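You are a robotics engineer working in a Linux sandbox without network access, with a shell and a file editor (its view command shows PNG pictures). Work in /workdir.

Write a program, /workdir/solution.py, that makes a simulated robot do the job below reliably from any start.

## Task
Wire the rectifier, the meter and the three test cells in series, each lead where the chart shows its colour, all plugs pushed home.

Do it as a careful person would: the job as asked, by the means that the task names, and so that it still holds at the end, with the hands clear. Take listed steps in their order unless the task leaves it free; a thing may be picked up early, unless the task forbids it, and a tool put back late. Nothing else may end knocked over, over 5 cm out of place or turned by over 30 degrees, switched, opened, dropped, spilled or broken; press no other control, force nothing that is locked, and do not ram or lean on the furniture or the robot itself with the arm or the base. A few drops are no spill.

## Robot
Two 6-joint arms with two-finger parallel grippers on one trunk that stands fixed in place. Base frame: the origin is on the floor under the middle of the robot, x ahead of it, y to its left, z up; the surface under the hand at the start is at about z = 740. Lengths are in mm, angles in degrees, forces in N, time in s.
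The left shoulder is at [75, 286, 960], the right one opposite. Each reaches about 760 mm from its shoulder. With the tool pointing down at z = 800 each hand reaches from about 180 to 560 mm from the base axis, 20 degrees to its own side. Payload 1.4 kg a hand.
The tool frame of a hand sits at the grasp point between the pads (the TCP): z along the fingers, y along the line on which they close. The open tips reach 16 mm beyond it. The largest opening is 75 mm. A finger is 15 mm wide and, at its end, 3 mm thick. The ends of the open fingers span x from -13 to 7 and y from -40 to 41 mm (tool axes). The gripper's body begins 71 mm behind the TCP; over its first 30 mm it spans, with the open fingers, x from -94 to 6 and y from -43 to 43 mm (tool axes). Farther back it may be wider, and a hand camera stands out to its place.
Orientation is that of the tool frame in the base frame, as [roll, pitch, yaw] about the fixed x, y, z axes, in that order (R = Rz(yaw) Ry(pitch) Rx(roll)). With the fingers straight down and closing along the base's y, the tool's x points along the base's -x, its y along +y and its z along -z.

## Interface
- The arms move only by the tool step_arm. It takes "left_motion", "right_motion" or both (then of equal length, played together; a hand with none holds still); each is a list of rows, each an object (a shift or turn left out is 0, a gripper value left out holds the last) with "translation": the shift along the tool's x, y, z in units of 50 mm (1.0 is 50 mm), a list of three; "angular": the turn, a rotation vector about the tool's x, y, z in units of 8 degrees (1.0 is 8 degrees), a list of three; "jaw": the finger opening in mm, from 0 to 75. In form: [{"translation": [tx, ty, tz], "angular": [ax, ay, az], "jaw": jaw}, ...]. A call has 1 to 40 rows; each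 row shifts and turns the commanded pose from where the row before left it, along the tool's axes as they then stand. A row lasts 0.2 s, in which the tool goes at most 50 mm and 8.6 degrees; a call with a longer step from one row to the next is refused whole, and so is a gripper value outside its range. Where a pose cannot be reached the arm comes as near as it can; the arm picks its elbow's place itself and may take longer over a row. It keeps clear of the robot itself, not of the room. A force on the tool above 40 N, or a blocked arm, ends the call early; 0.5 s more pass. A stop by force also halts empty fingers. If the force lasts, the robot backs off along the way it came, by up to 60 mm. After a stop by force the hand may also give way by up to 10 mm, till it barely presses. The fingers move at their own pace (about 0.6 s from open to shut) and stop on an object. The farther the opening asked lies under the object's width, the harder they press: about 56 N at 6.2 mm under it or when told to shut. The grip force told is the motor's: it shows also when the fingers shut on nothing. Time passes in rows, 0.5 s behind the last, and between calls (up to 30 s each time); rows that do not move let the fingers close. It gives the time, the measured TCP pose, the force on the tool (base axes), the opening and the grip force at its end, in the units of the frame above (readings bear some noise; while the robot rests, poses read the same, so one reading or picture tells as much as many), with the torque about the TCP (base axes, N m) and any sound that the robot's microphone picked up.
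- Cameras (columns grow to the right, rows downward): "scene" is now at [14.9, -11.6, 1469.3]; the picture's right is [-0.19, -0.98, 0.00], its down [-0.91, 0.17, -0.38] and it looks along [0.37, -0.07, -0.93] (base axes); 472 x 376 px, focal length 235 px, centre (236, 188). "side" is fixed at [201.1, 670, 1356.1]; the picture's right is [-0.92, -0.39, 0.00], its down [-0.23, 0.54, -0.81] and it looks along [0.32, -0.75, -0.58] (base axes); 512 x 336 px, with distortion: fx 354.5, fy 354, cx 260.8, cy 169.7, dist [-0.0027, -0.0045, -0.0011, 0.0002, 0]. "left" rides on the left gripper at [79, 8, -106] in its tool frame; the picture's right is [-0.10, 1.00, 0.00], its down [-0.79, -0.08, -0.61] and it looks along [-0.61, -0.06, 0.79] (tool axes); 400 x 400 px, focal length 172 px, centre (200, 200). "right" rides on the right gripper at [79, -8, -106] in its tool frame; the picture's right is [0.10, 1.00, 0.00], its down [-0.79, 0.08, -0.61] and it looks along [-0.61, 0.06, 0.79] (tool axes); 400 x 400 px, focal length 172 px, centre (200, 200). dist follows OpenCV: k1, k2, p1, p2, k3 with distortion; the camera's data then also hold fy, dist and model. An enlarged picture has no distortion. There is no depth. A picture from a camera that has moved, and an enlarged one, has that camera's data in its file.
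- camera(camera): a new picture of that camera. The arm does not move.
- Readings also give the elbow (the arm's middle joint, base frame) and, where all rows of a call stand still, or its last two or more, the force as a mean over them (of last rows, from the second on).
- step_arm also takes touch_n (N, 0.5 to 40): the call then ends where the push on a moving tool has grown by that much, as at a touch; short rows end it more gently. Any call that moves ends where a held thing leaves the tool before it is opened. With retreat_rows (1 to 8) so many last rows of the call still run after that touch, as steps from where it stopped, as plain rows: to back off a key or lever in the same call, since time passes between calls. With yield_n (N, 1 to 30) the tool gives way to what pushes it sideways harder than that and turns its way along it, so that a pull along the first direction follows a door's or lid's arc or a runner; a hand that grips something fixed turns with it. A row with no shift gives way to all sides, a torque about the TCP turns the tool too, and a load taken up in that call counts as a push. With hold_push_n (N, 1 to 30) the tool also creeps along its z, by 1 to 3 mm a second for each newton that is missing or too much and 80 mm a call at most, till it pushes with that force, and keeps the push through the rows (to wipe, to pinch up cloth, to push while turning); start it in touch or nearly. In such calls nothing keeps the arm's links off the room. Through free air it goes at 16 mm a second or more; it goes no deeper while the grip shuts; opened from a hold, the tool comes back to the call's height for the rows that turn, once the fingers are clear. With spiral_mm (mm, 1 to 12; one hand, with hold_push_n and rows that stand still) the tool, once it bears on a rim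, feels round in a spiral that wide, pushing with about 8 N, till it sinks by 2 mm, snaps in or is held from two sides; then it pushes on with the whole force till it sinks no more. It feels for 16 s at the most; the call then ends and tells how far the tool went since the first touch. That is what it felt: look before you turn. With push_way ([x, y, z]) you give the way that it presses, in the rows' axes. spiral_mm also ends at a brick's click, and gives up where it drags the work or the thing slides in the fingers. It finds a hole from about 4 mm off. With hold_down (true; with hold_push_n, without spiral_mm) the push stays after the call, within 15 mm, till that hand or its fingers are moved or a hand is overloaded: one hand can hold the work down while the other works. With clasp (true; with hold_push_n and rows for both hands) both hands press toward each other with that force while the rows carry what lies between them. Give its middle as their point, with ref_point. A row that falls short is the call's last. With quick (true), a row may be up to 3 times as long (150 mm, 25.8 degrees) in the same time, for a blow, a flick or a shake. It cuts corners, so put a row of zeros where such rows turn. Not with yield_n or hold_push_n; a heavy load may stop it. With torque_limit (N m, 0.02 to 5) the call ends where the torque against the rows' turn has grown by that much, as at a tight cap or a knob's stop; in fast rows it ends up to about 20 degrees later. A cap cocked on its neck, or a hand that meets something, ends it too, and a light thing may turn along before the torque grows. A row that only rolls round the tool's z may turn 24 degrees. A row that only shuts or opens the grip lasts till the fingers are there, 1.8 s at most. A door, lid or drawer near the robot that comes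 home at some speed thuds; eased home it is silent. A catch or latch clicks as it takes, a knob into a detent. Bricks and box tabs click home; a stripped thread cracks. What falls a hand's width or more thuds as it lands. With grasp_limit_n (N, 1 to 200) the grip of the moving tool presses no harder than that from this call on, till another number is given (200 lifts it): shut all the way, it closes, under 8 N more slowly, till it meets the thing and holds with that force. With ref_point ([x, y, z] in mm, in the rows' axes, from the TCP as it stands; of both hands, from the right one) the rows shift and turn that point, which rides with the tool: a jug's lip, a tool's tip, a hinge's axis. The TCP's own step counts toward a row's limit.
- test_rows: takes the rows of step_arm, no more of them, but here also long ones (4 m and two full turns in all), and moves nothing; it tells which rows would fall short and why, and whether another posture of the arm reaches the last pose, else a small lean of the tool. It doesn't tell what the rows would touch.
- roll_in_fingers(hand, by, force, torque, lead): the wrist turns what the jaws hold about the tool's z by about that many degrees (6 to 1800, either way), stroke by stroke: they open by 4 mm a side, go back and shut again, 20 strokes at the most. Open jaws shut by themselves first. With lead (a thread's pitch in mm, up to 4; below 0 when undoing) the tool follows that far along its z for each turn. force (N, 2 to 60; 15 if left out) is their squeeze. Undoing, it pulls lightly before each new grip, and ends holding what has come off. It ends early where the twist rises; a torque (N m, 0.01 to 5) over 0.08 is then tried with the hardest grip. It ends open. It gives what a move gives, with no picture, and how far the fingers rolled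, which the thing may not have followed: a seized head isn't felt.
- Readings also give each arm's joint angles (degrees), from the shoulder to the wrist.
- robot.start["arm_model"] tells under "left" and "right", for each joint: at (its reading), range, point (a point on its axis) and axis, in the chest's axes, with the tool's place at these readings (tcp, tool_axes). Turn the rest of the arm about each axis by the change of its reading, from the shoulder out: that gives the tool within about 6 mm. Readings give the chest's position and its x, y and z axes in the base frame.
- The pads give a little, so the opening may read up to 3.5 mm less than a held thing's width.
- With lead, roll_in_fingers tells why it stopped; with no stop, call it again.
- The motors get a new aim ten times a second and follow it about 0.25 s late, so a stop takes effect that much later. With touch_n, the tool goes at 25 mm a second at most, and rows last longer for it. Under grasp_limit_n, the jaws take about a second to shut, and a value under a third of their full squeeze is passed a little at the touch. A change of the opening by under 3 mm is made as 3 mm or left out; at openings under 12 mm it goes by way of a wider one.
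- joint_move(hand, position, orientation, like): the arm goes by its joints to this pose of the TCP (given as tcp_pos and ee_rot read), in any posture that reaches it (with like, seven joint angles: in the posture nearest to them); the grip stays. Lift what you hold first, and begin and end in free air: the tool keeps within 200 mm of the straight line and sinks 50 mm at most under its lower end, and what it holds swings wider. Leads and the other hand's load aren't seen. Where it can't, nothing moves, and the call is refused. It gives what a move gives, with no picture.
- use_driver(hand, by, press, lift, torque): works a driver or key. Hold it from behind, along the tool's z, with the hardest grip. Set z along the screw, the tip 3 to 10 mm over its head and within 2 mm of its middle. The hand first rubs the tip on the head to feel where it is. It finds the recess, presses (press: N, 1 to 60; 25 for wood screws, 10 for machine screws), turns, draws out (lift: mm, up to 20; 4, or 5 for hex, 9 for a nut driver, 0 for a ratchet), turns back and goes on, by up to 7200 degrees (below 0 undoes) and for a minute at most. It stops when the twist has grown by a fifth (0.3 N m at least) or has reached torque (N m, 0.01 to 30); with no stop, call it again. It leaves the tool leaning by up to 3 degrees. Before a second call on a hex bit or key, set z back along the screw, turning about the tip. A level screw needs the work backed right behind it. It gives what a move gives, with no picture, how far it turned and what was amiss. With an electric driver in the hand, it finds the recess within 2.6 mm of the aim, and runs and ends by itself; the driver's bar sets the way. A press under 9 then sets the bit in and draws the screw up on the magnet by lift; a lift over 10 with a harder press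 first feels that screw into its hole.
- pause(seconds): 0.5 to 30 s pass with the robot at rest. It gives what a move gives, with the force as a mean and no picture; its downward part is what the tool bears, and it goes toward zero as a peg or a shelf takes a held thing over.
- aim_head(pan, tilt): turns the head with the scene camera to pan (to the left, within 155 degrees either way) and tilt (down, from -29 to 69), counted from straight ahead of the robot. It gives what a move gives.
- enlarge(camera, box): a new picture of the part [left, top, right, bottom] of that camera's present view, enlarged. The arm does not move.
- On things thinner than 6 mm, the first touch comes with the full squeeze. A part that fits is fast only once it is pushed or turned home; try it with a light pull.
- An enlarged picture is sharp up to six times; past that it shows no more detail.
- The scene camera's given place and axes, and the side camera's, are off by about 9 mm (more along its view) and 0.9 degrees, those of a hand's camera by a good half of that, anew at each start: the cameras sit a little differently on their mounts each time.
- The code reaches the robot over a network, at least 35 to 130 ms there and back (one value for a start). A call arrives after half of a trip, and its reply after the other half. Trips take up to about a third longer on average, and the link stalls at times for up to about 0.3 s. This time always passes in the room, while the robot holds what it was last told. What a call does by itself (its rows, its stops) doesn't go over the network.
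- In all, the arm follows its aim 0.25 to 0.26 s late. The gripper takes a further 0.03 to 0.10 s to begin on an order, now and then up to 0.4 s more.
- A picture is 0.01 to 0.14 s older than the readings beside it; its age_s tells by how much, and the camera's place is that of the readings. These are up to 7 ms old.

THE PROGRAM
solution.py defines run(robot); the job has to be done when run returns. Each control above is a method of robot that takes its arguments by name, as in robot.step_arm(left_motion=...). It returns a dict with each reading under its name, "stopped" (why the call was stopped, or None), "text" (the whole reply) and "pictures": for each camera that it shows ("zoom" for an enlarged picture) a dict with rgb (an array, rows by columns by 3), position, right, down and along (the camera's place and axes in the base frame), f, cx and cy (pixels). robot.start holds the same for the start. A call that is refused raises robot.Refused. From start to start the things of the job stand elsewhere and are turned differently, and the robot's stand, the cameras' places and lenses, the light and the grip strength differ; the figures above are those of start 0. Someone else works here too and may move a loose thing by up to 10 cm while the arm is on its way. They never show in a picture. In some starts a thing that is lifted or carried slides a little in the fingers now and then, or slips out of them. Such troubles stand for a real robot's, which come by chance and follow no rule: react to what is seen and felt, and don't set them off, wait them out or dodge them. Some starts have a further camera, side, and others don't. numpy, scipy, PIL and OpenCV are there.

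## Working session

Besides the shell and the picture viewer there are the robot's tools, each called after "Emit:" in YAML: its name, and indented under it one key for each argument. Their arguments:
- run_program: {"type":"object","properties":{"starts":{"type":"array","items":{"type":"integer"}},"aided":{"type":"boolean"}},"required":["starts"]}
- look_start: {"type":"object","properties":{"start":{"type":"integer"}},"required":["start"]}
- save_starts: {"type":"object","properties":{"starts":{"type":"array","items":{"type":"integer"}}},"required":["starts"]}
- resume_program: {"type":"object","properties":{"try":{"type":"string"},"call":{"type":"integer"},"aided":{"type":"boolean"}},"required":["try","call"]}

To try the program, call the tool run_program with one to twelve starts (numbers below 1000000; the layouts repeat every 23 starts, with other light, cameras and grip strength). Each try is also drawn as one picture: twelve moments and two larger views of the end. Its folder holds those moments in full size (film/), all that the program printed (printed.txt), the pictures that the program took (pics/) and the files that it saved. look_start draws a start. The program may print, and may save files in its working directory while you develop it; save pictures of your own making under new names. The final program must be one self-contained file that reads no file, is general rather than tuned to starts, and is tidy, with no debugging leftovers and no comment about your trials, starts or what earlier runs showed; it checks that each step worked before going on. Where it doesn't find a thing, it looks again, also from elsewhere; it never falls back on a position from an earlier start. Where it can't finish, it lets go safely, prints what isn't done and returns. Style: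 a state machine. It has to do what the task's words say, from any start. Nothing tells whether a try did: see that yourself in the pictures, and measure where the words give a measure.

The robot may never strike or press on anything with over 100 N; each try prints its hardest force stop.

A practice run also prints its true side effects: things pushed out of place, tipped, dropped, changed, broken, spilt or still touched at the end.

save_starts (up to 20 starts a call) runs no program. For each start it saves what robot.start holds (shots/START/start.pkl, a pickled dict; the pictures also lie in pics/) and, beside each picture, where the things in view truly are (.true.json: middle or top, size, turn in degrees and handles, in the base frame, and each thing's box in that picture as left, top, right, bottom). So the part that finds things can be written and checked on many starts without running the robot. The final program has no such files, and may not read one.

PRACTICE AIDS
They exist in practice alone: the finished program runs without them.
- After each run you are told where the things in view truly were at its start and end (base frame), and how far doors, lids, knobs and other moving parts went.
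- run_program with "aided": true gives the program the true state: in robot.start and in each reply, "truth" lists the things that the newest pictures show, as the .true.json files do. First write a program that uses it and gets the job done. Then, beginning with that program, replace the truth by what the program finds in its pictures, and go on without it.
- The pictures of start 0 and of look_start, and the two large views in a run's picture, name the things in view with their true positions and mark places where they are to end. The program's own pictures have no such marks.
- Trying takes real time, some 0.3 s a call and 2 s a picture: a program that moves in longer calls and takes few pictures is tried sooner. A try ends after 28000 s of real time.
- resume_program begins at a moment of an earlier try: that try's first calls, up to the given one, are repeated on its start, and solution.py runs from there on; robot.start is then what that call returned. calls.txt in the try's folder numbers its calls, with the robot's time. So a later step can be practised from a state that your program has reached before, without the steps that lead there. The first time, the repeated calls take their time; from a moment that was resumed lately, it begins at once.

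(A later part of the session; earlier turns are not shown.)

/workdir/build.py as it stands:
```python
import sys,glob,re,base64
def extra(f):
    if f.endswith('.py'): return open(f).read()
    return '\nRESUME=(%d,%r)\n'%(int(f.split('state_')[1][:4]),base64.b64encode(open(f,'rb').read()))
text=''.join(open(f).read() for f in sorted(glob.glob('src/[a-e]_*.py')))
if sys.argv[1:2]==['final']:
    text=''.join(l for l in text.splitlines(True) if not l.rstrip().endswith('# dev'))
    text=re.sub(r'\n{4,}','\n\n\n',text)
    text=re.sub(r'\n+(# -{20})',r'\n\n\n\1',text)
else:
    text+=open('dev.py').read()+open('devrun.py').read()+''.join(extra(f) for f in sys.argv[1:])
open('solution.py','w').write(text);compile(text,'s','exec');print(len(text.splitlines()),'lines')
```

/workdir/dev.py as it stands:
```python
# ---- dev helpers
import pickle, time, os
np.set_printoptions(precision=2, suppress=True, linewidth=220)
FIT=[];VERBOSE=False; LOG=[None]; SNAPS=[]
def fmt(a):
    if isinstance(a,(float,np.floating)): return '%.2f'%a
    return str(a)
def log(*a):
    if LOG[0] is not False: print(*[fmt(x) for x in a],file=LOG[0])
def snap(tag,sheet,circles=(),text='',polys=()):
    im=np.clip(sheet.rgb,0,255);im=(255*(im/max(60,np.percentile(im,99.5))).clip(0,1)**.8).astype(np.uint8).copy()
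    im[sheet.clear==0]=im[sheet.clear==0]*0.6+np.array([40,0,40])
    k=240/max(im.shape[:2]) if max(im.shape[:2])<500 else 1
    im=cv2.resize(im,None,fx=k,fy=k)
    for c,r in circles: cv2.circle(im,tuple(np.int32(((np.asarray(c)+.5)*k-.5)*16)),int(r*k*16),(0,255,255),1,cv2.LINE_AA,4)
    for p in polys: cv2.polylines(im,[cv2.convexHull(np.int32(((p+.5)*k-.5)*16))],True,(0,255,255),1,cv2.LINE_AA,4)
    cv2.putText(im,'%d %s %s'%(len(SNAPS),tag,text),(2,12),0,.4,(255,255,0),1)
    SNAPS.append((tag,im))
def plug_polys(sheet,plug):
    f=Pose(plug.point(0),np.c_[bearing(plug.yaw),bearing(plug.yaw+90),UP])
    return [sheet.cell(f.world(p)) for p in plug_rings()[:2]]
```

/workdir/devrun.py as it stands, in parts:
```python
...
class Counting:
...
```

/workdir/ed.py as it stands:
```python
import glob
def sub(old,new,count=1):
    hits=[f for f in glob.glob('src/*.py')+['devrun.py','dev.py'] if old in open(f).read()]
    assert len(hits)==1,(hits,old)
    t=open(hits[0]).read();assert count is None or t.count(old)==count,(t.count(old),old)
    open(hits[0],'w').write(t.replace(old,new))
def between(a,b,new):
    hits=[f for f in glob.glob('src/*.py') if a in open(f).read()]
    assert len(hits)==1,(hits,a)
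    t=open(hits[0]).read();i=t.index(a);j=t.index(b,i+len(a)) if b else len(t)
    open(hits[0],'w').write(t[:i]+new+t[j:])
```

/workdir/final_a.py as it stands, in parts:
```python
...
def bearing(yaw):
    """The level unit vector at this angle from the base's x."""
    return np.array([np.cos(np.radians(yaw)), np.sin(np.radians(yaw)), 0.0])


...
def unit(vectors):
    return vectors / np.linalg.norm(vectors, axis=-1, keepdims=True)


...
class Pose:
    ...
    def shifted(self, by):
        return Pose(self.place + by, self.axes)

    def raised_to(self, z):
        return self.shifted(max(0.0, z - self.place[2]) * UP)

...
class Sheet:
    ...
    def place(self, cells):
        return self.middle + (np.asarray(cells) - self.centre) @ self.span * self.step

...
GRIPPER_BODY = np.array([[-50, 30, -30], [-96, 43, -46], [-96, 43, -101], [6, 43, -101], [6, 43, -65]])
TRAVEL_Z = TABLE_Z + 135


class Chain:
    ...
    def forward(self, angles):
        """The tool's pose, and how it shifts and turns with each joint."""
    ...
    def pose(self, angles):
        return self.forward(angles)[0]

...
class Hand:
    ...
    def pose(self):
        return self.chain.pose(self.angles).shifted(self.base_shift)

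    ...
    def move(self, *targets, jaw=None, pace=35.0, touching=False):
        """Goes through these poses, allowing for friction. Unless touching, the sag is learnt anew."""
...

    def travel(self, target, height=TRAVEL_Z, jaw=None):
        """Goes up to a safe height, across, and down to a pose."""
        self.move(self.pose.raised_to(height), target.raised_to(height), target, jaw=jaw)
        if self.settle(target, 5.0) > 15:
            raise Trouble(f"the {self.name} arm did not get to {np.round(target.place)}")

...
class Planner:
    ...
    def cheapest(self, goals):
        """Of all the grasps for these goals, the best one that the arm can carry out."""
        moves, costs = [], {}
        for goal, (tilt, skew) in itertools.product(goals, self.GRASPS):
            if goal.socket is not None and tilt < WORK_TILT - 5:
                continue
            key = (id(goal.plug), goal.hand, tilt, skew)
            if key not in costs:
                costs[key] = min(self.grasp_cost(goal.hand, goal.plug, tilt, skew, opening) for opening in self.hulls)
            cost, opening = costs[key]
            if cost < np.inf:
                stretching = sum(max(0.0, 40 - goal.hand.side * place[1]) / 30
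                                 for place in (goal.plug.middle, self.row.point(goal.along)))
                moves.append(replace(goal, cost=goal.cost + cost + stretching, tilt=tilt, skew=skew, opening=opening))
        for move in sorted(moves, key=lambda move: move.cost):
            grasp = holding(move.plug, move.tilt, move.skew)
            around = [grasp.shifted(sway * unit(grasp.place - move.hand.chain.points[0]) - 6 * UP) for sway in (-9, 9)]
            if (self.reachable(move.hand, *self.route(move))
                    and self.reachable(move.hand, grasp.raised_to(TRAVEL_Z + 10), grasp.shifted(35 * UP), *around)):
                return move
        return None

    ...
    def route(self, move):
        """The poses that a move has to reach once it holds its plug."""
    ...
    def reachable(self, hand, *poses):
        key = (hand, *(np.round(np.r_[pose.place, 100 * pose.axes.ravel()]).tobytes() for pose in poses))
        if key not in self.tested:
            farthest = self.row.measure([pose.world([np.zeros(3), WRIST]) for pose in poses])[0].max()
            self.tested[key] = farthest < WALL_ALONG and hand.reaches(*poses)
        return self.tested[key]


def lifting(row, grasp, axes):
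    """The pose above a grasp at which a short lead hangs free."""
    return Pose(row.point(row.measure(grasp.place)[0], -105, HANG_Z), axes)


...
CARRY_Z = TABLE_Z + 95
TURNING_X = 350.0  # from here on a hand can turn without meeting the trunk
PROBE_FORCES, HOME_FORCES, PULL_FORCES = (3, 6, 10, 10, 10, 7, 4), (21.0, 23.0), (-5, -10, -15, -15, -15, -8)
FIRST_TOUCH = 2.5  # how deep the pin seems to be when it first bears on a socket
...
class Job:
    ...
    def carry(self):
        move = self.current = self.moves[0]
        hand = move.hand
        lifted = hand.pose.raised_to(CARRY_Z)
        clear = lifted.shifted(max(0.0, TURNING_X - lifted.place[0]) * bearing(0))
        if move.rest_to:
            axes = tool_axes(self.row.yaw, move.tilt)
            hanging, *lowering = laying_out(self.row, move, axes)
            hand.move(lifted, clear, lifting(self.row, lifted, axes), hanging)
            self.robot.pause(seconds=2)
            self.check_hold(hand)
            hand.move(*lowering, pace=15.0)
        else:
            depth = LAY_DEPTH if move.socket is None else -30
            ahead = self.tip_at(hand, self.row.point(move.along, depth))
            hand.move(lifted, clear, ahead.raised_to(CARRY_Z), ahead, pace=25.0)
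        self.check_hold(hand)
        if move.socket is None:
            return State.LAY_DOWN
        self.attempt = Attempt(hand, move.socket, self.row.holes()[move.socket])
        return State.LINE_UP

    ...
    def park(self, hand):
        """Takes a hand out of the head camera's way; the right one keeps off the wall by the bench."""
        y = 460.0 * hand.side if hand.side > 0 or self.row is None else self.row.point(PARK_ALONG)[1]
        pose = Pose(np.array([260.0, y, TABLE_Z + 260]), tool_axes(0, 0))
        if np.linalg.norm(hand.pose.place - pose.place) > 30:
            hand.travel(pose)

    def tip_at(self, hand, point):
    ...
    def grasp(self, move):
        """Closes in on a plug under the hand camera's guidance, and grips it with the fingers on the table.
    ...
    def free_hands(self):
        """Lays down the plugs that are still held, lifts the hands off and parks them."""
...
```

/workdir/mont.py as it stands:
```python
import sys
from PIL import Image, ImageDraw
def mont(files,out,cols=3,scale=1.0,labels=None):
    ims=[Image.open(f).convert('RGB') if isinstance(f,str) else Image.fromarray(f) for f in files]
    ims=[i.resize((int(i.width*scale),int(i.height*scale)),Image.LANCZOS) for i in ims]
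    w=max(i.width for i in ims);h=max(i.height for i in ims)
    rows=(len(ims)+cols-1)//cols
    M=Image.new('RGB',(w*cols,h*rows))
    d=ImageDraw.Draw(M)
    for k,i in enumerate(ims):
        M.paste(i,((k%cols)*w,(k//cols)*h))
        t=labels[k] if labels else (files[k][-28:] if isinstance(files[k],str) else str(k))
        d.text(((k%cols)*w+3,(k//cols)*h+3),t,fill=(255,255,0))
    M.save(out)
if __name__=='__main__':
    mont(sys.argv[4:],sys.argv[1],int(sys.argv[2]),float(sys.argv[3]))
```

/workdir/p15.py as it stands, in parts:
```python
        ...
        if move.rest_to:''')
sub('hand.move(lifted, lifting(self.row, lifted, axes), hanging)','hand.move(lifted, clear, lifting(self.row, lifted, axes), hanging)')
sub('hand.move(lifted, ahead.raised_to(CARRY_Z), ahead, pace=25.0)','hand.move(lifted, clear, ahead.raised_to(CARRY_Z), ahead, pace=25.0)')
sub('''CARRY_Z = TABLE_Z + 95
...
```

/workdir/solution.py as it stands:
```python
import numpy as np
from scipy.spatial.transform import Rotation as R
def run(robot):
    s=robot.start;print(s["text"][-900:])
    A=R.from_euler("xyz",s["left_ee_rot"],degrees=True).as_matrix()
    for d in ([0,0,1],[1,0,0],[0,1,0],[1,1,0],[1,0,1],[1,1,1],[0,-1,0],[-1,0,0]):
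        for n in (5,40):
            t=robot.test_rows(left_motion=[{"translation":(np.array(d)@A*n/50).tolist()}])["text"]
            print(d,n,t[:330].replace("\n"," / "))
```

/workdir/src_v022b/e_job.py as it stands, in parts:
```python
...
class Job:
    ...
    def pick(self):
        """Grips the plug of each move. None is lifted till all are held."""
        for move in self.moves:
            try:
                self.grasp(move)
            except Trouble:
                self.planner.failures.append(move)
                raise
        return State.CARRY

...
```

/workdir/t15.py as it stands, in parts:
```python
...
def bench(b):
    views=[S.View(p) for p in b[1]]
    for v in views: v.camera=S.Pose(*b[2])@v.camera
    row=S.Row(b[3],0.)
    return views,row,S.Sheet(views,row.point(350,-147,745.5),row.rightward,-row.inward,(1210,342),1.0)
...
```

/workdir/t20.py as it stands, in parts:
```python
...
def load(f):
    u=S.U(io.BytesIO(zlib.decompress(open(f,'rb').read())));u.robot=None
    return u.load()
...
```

```bash
cd /workdir && cat > p20.py <<'EOF'
from ed import *
sub('''TURNING_X = 350.0  # from here on a hand can turn without meeting the trunk
''','')
sub('''TRAVEL_Z = TABLE_Z + 135
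''','''TRAVEL_Z = TABLE_Z + 135
TURNING_X = 350.0  # from here on a hand can rise and turn without meeting the trunk
''')
sub('''    def travel(self, target, height=TRAVEL_Z, jaw=None):
''','''    def lifted(self, height):
        """The hand's pose raised to this height and, if it is near the trunk, drawn forward."""
        return self.pose.raised_to(height).shifted([max(0.0, TURNING_X - self.pose.place[0]), 0, 0])

    def travel(self, target, height=TRAVEL_Z, jaw=None):
''')
sub('''        lifted = hand.pose.raised_to(CARRY_Z)
        clear = lifted.shifted(max(0.0, TURNING_X - lifted.place[0]) * bearing(0))
''','''        lifted = hand.lifted(CARRY_Z)
''')
sub('''hand.move(lifted, clear, lifting(''','''hand.move(lifted, lifting(''')
sub('''hand.move(lifted, clear, ahead.raised_to''','''hand.move(lifted, ahead.raised_to''')
sub('''        if np.linalg.norm(hand.pose.place - pose.place) > 30:
            hand.travel(pose)
''','''        if np.linalg.norm(hand.pose.place - pose.place) < 30:
            return
        try:
            hand.travel(pose)
        except Trouble as trouble:
            log("DETOUR", trouble)  # dev
            clear = hand.lifted(TRAVEL_Z + 30)
            hand.move(clear, Pose(clear.place, pose.axes))
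            hand.travel(pose)
''')
sub('''        except Trouble as trouble:
            log("DETOUR", trouble)  # dev
''','''        except Trouble:
            log("TROUBLE park: detour")  # dev
''')
sub('''        """Takes a hand out of the head camera's way; the right one keeps off the wall by the bench."""
''','''        """Takes a hand out of the head camera's way, by a detour if the trunk bars the straight one.

        The right hand keeps off the wall by the bench.
        """
''')
sub('''            around = [grasp.shifted(sway * unit(grasp.place - move.hand.chain.points[0]) - 6 * UP) for sway in (-9, 9)]
            if (self.reachable(move.hand, *self.route(move))
                    and self.reachable(move.hand, grasp.raised_to(TRAVEL_Z + 10), grasp.shifted(35 * UP), *around)):
''','''            outward = unit((grasp.place - move.hand.chain.points[0]) * [1, 1, 0])
            near, far = (grasp.shifted(sway * outward - 6 * UP) for sway in (-10, 9))
            if (self.reachable(move.hand, *self.route(move))
                    and self.reachable(move.hand, near.raised_to(TRAVEL_Z + 10), near, far, far.shifted(40 * UP))):
''')
EOF
python3 p20.py && cat > x_e.py <<'EOF'
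def run(robot):
    LOG[0]=None
    r=Counting(robot)
    r.start=dict(robot.start,arm_model=MODEL,pictures={n:robot.camera(camera=n)["pictures"][n] for n in ("left","right")})
    job=Job(r)
    job.free_hands()
    print(r.last["text"][:300])
EOF
python3 - <<'EOF'
import pickle
m=pickle.load(open('/workdir/runs/031_start93/dump.pkl','rb'))[1]
open('/workdir/x_e.py','a').write('MODEL=%r\n'%(m,))
EOF
python3 build.py x_e.py; grep -h "^plan.*black" runs/*_start{93,70,47,24}/log.txt | tail -12
```

```text
1730 lines
plan left black [ -30. -204.] 28 -> 0.00 0 rest 0 0 cost 6.25 tilt 38.00 skew 40 jaw 30.00
plan right black [ 658. -242.] -40 -> 685.00 9 rest 0 0 cost 19.43 tilt 38.00 skew -40 jaw 30.00
plan left black [ -30. -203.] 28 -> 0.00 0 rest 0 0 cost 6.25 tilt 38.00 skew 40 jaw 30.00
plan right black [ 659. -242.] -42 -> 685.00 9 rest 0 0 cost 19.43 tilt 38.00 skew -40 jaw 30.00
plan left black [ -30. -203.] 28 -> 0.00 0 rest 0 0 cost 2.25 tilt 38.00 skew 24 jaw 30.00
plan right black [ 658. -242.] -44 -> 685.00 9 rest 0 0 cost 7.39 tilt 38.00 skew -40 jaw 30.00grep: runs/*_start24/log.txt: No such file or directory
```

Emit:
resume_program:
  try: "032_start116"
  call: 123

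```text
start 116: the program ran to its end; ended at 145 s after 8 calls; force stops 0; side effects: none; picture: runs/036_start116/film.png
truly, at the start (base frame, mm): red lead middle [348.0, 6.0, 743.0]; red plug middle [438.0, 2.0, 746.0], turned -119.0 degrees; red plug middle [399.0, -68.0, 746.0], turned -119.0 degrees; yellow lead middle [351.0, 142.0, 743.0]; yellow plug middle [440.0, 152.0, 746.0], turned -110.0 degrees; yellow plug middle [412.0, 76.0, 746.0], turned -110.0 degrees; green lead middle [271.0, -402.0, 743.0]; green plug middle [322.0, -329.0, 746.0], turned -61.0 degrees; green plug middle [361.0, -399.0, 746.0], turned -62.0 degrees; blue lead middle [307.0, -232.0, 743.0]; blue plug middle [389.0, -196.0, 746.0], turned -93.0 degrees; blue plug middle [385.0, -276.0, 746.0], turned -93.0 degrees; black lead middle [185.0, -68.0, 620.0]; black plug middle [253.0, -425.0, 746.0], turned -131.0 degrees; black plug middle [291.0, 266.0, 746.0], turned -61.0 degrees
truly, at the end (base frame, mm): red lead middle [348.0, 6.0, 743.0]; red plug middle [438.0, 2.0, 746.0], turned -119.0 degrees; red plug middle [399.0, -68.0, 746.0], turned -119.0 degrees; yellow lead middle [351.0, 142.0, 743.0]; yellow plug middle [440.0, 152.0, 746.0], turned -110.0 degrees; yellow plug middle [412.0, 76.0, 746.0], turned -110.0 degrees; green lead middle [280.0, -405.0, 743.0]; green plug middle [335.0, -321.0, 746.0], turned -53.0 degrees; green plug middle [360.0, -406.0, 746.0], turned -56.0 degrees; blue lead middle [307.0, -232.0, 743.0]; blue plug middle [389.0, -196.0, 746.0], turned -93.0 degrees; blue plug middle [385.0, -276.0, 746.0], turned -93.0 degrees; black lead middle [194.0, -62.0, 624.0]; black plug middle [258.0, -422.0, 746.0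], turned -129.0 degrees; black plug middle [290.0, 272.0, 746.0], turned -51.0 degrees
TEXT right_elbow: [104.0, -314.1, 1223.0] / left joints allow a turn about the tool's z of: [0.0, -30.0] / chest position: [0.1, -0.1, 960.0] / chest axes: [[1.0, 0.0, 0.0], [0.0, 1.0, 0.0], [0.0, 0.0, 1.0]] / head pan, tilt: [-8.1, 56.1]
TROUBLE park: detour
  move left [350.  250.6 905. ] err [0.1 0.1 0.8] [-0.3  0.4  0.1] sag [0. 0. 0. 0. 0. 0.] w 30.10
  move left [ 260.  460. 1000.] err [-2.3  2.  -0.6] [0.2 0.3 0.1] sag [ 0.05  0.15 -0.11  0.11  0.08  0.02] w 30.10
  move right [ 260. -460. 1000.] err [-0.9 -0.8 -0.3] [-0.3 -0.3 -0.3] sag [0. 0. 0. 0. 0. 0.] w 30.10
time: 144.7
left_tcp_pos: [257.5, 461.8, 999.7]
left_ee_rot: [179.8, 0.2, -179.9]
left_ft_force: [-1.0, -1.2, 0.1]
left_ft_torque: [0.09, 0.04, -0.03]
left_gripper_width: 30.1
left_finger_force: 0.1
left_joint angles: [-33.9, 3.9, 0.0, 96.1, 79.8, 90.0, -33.7]
left_elbow: [90.9, 321.1, 1222.9]
right
```

View /workdir/runs/032_start115/film.png

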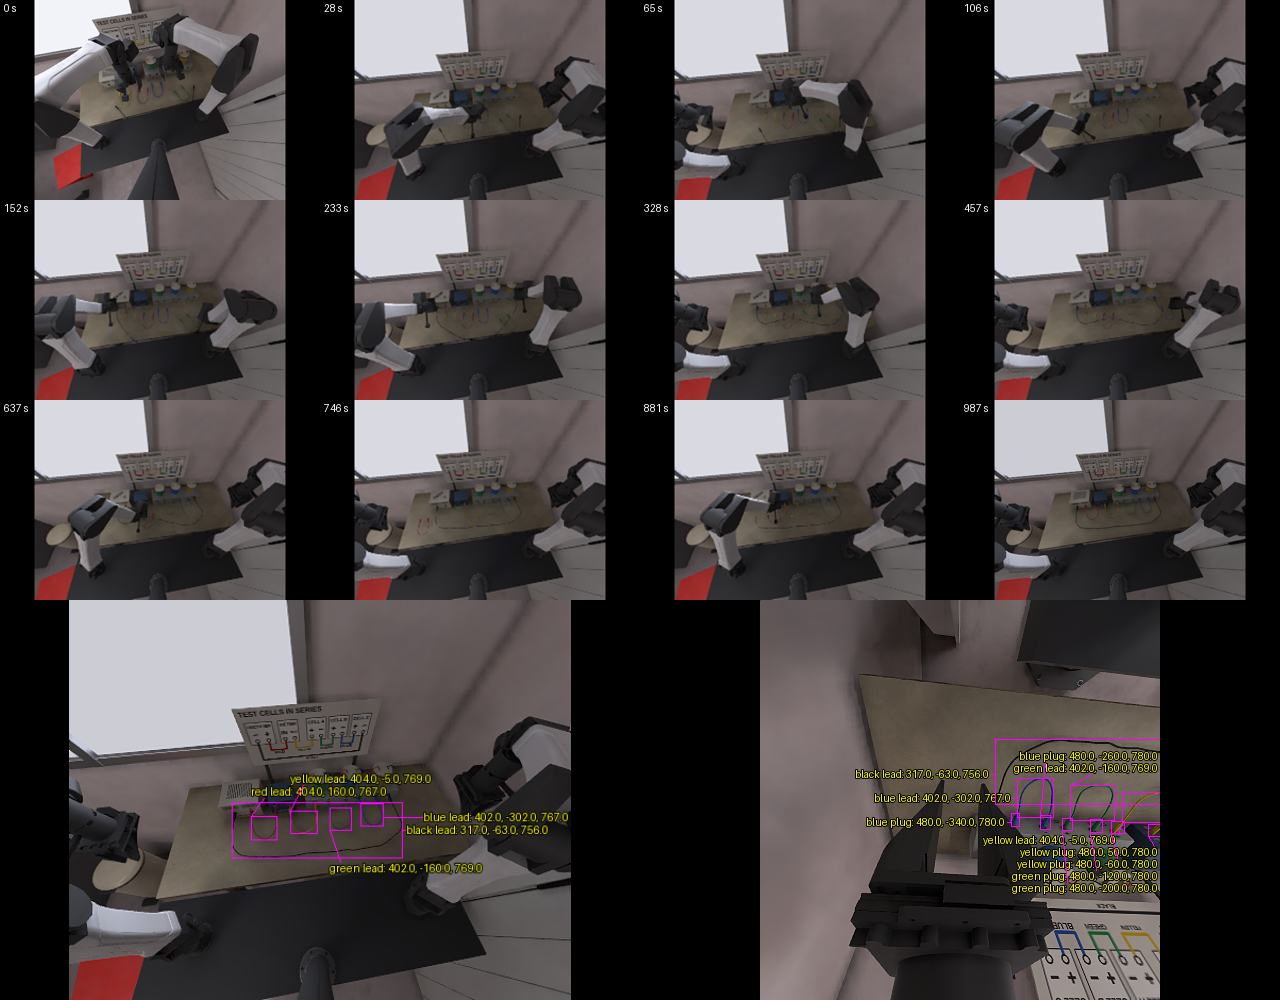

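```bash
cd /workdir && ls runs/032_start115/pics/*zoom.png | sort -t/ -k4 -n | tail -3; python3 mont.py v/a.png 3 1 $(ls runs/032_start115/pics/*zoom.png | sort -t/ -k4 -n | tail -3)
```

```text
runs/032_start115/pics/658_zoom.png
runs/032_start115/pics/659_zoom.png
runs/032_start115/pics/660_zoom.png
```

View /workdir/v/a.png

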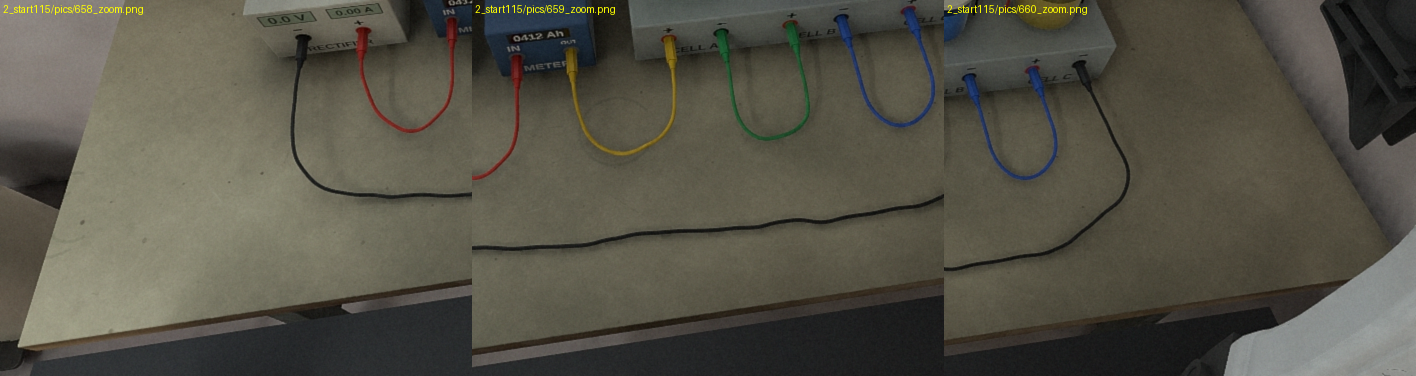

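```bash
cd /workdir && cat > t43.py <<'EOF'
import sys,glob,json,cv2,numpy as np
d=sys.argv[1];k=int(sys.argv[2])
fs=sorted(glob.glob(d+'/pics/*_zoom.png'),key=lambda f:int(f.split('/')[-1].split('_')[0]))
fs=[f for f in fs if cv2.imread(f).shape[0]!=cv2.imread(f).shape[1]][4:]
fs=fs[k::3]
ims=[cv2.resize(cv2.imread(f),None,fx=.8,fy=.8) for f in fs][-12:]
while len(ims)%4: ims.append(ims[0]*0)
im=np.vstack([np.hstack(ims[i:i+4]) for i in range(0,len(ims),4)])
cv2.imwrite(sys.argv[3],np.clip(im*1.5,0,255).astype(np.uint8))
EOF
python3 t43.py runs/032_start115 1 v/a.png; python3 t43.py runs/031_start94 1 v/b.png
```

```text
(no output)
```

View /workdir/v/a.png

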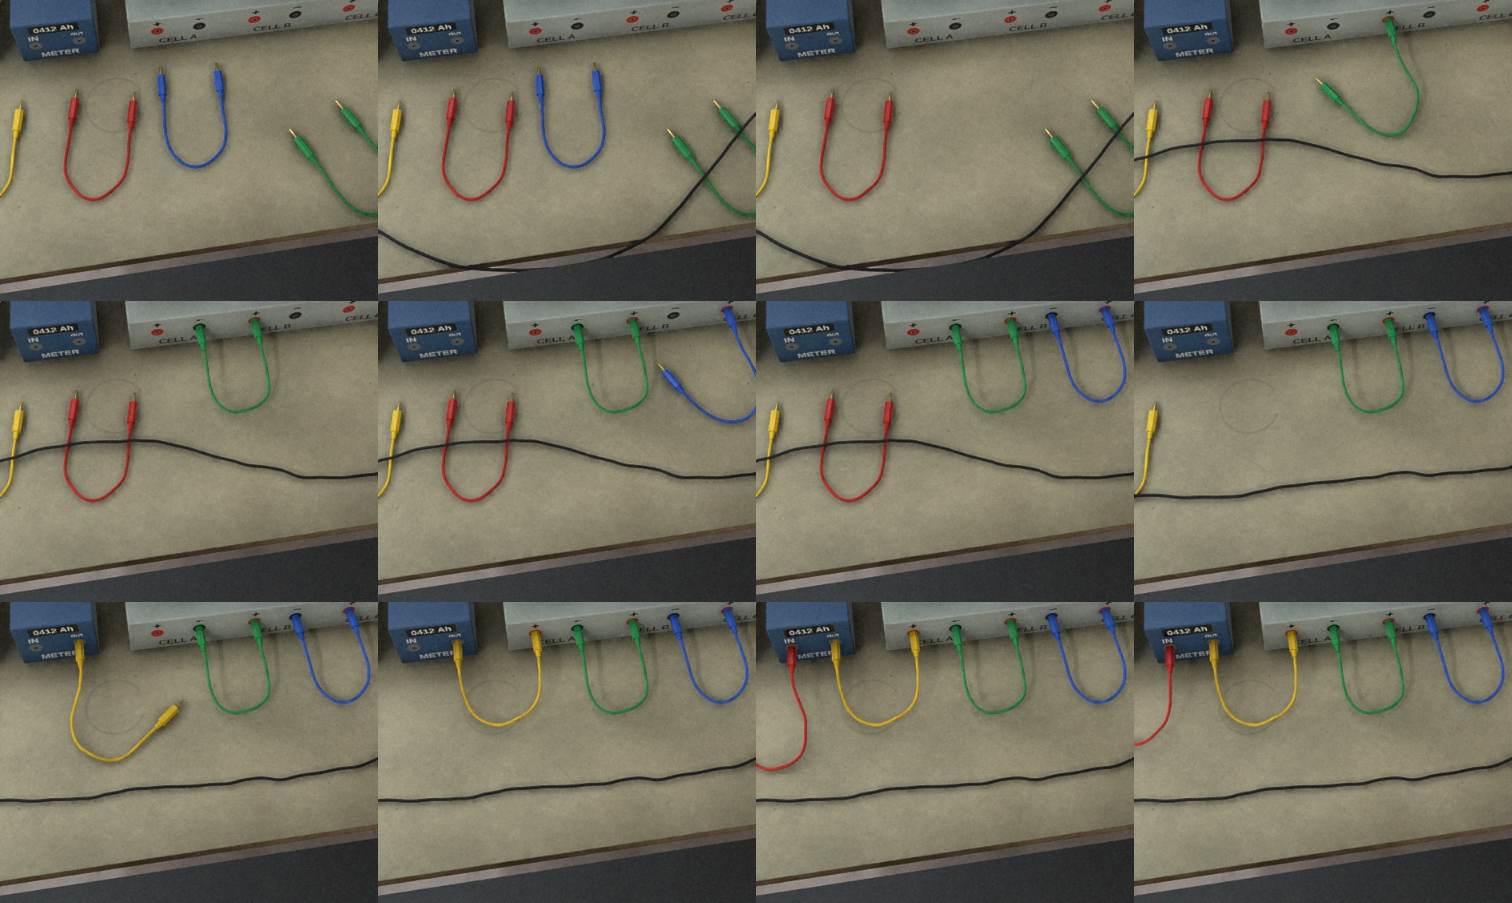

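View /workdir/v/b.png

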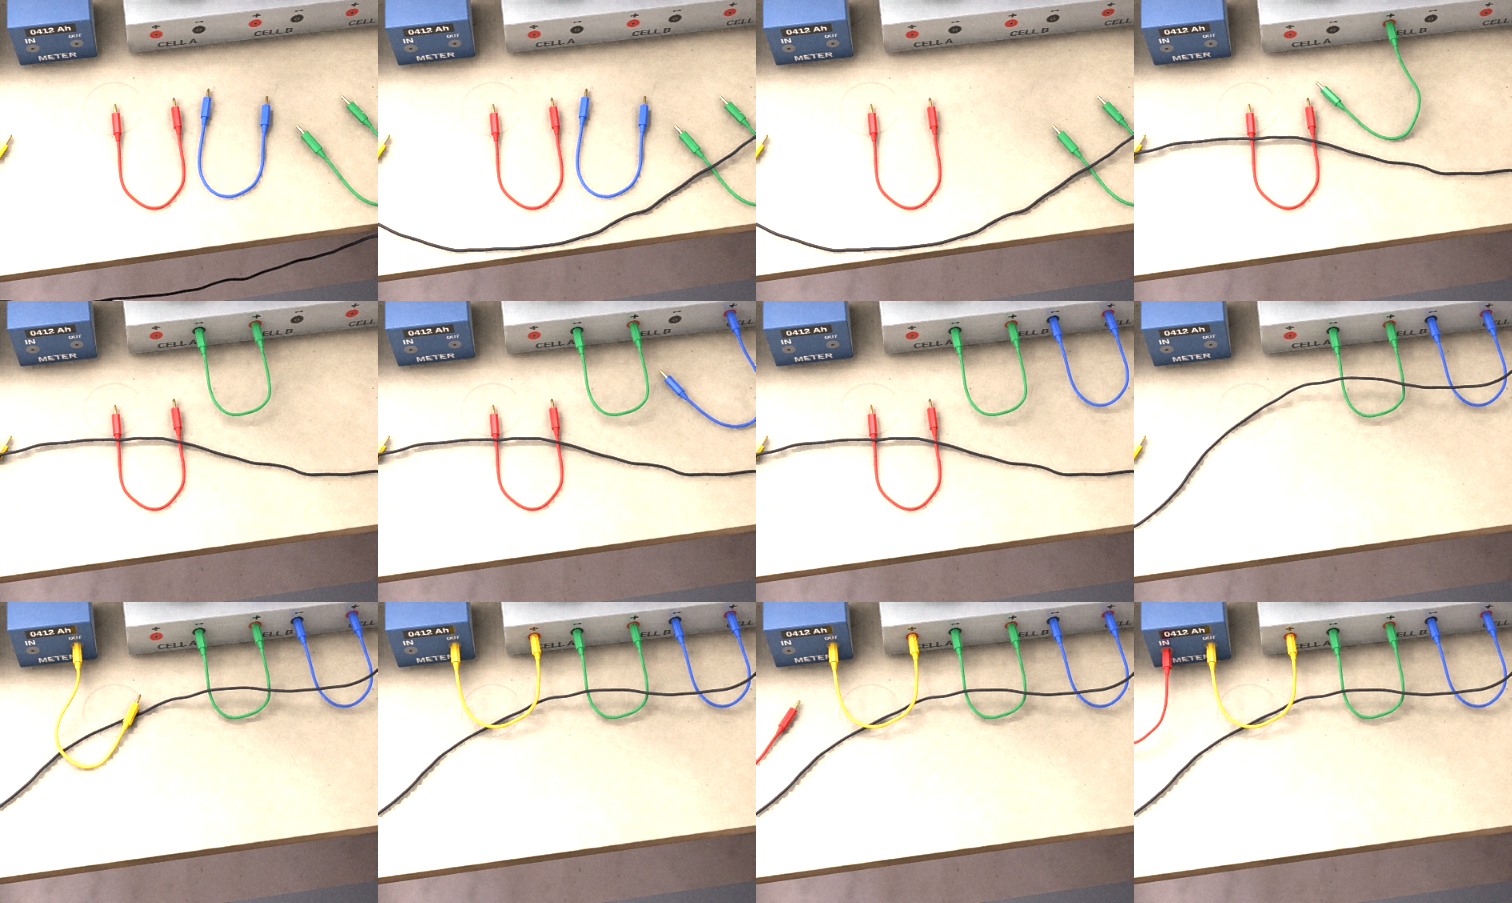

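```bash
cd /workdir && python3 build.py
```

```text
1722 lines
```

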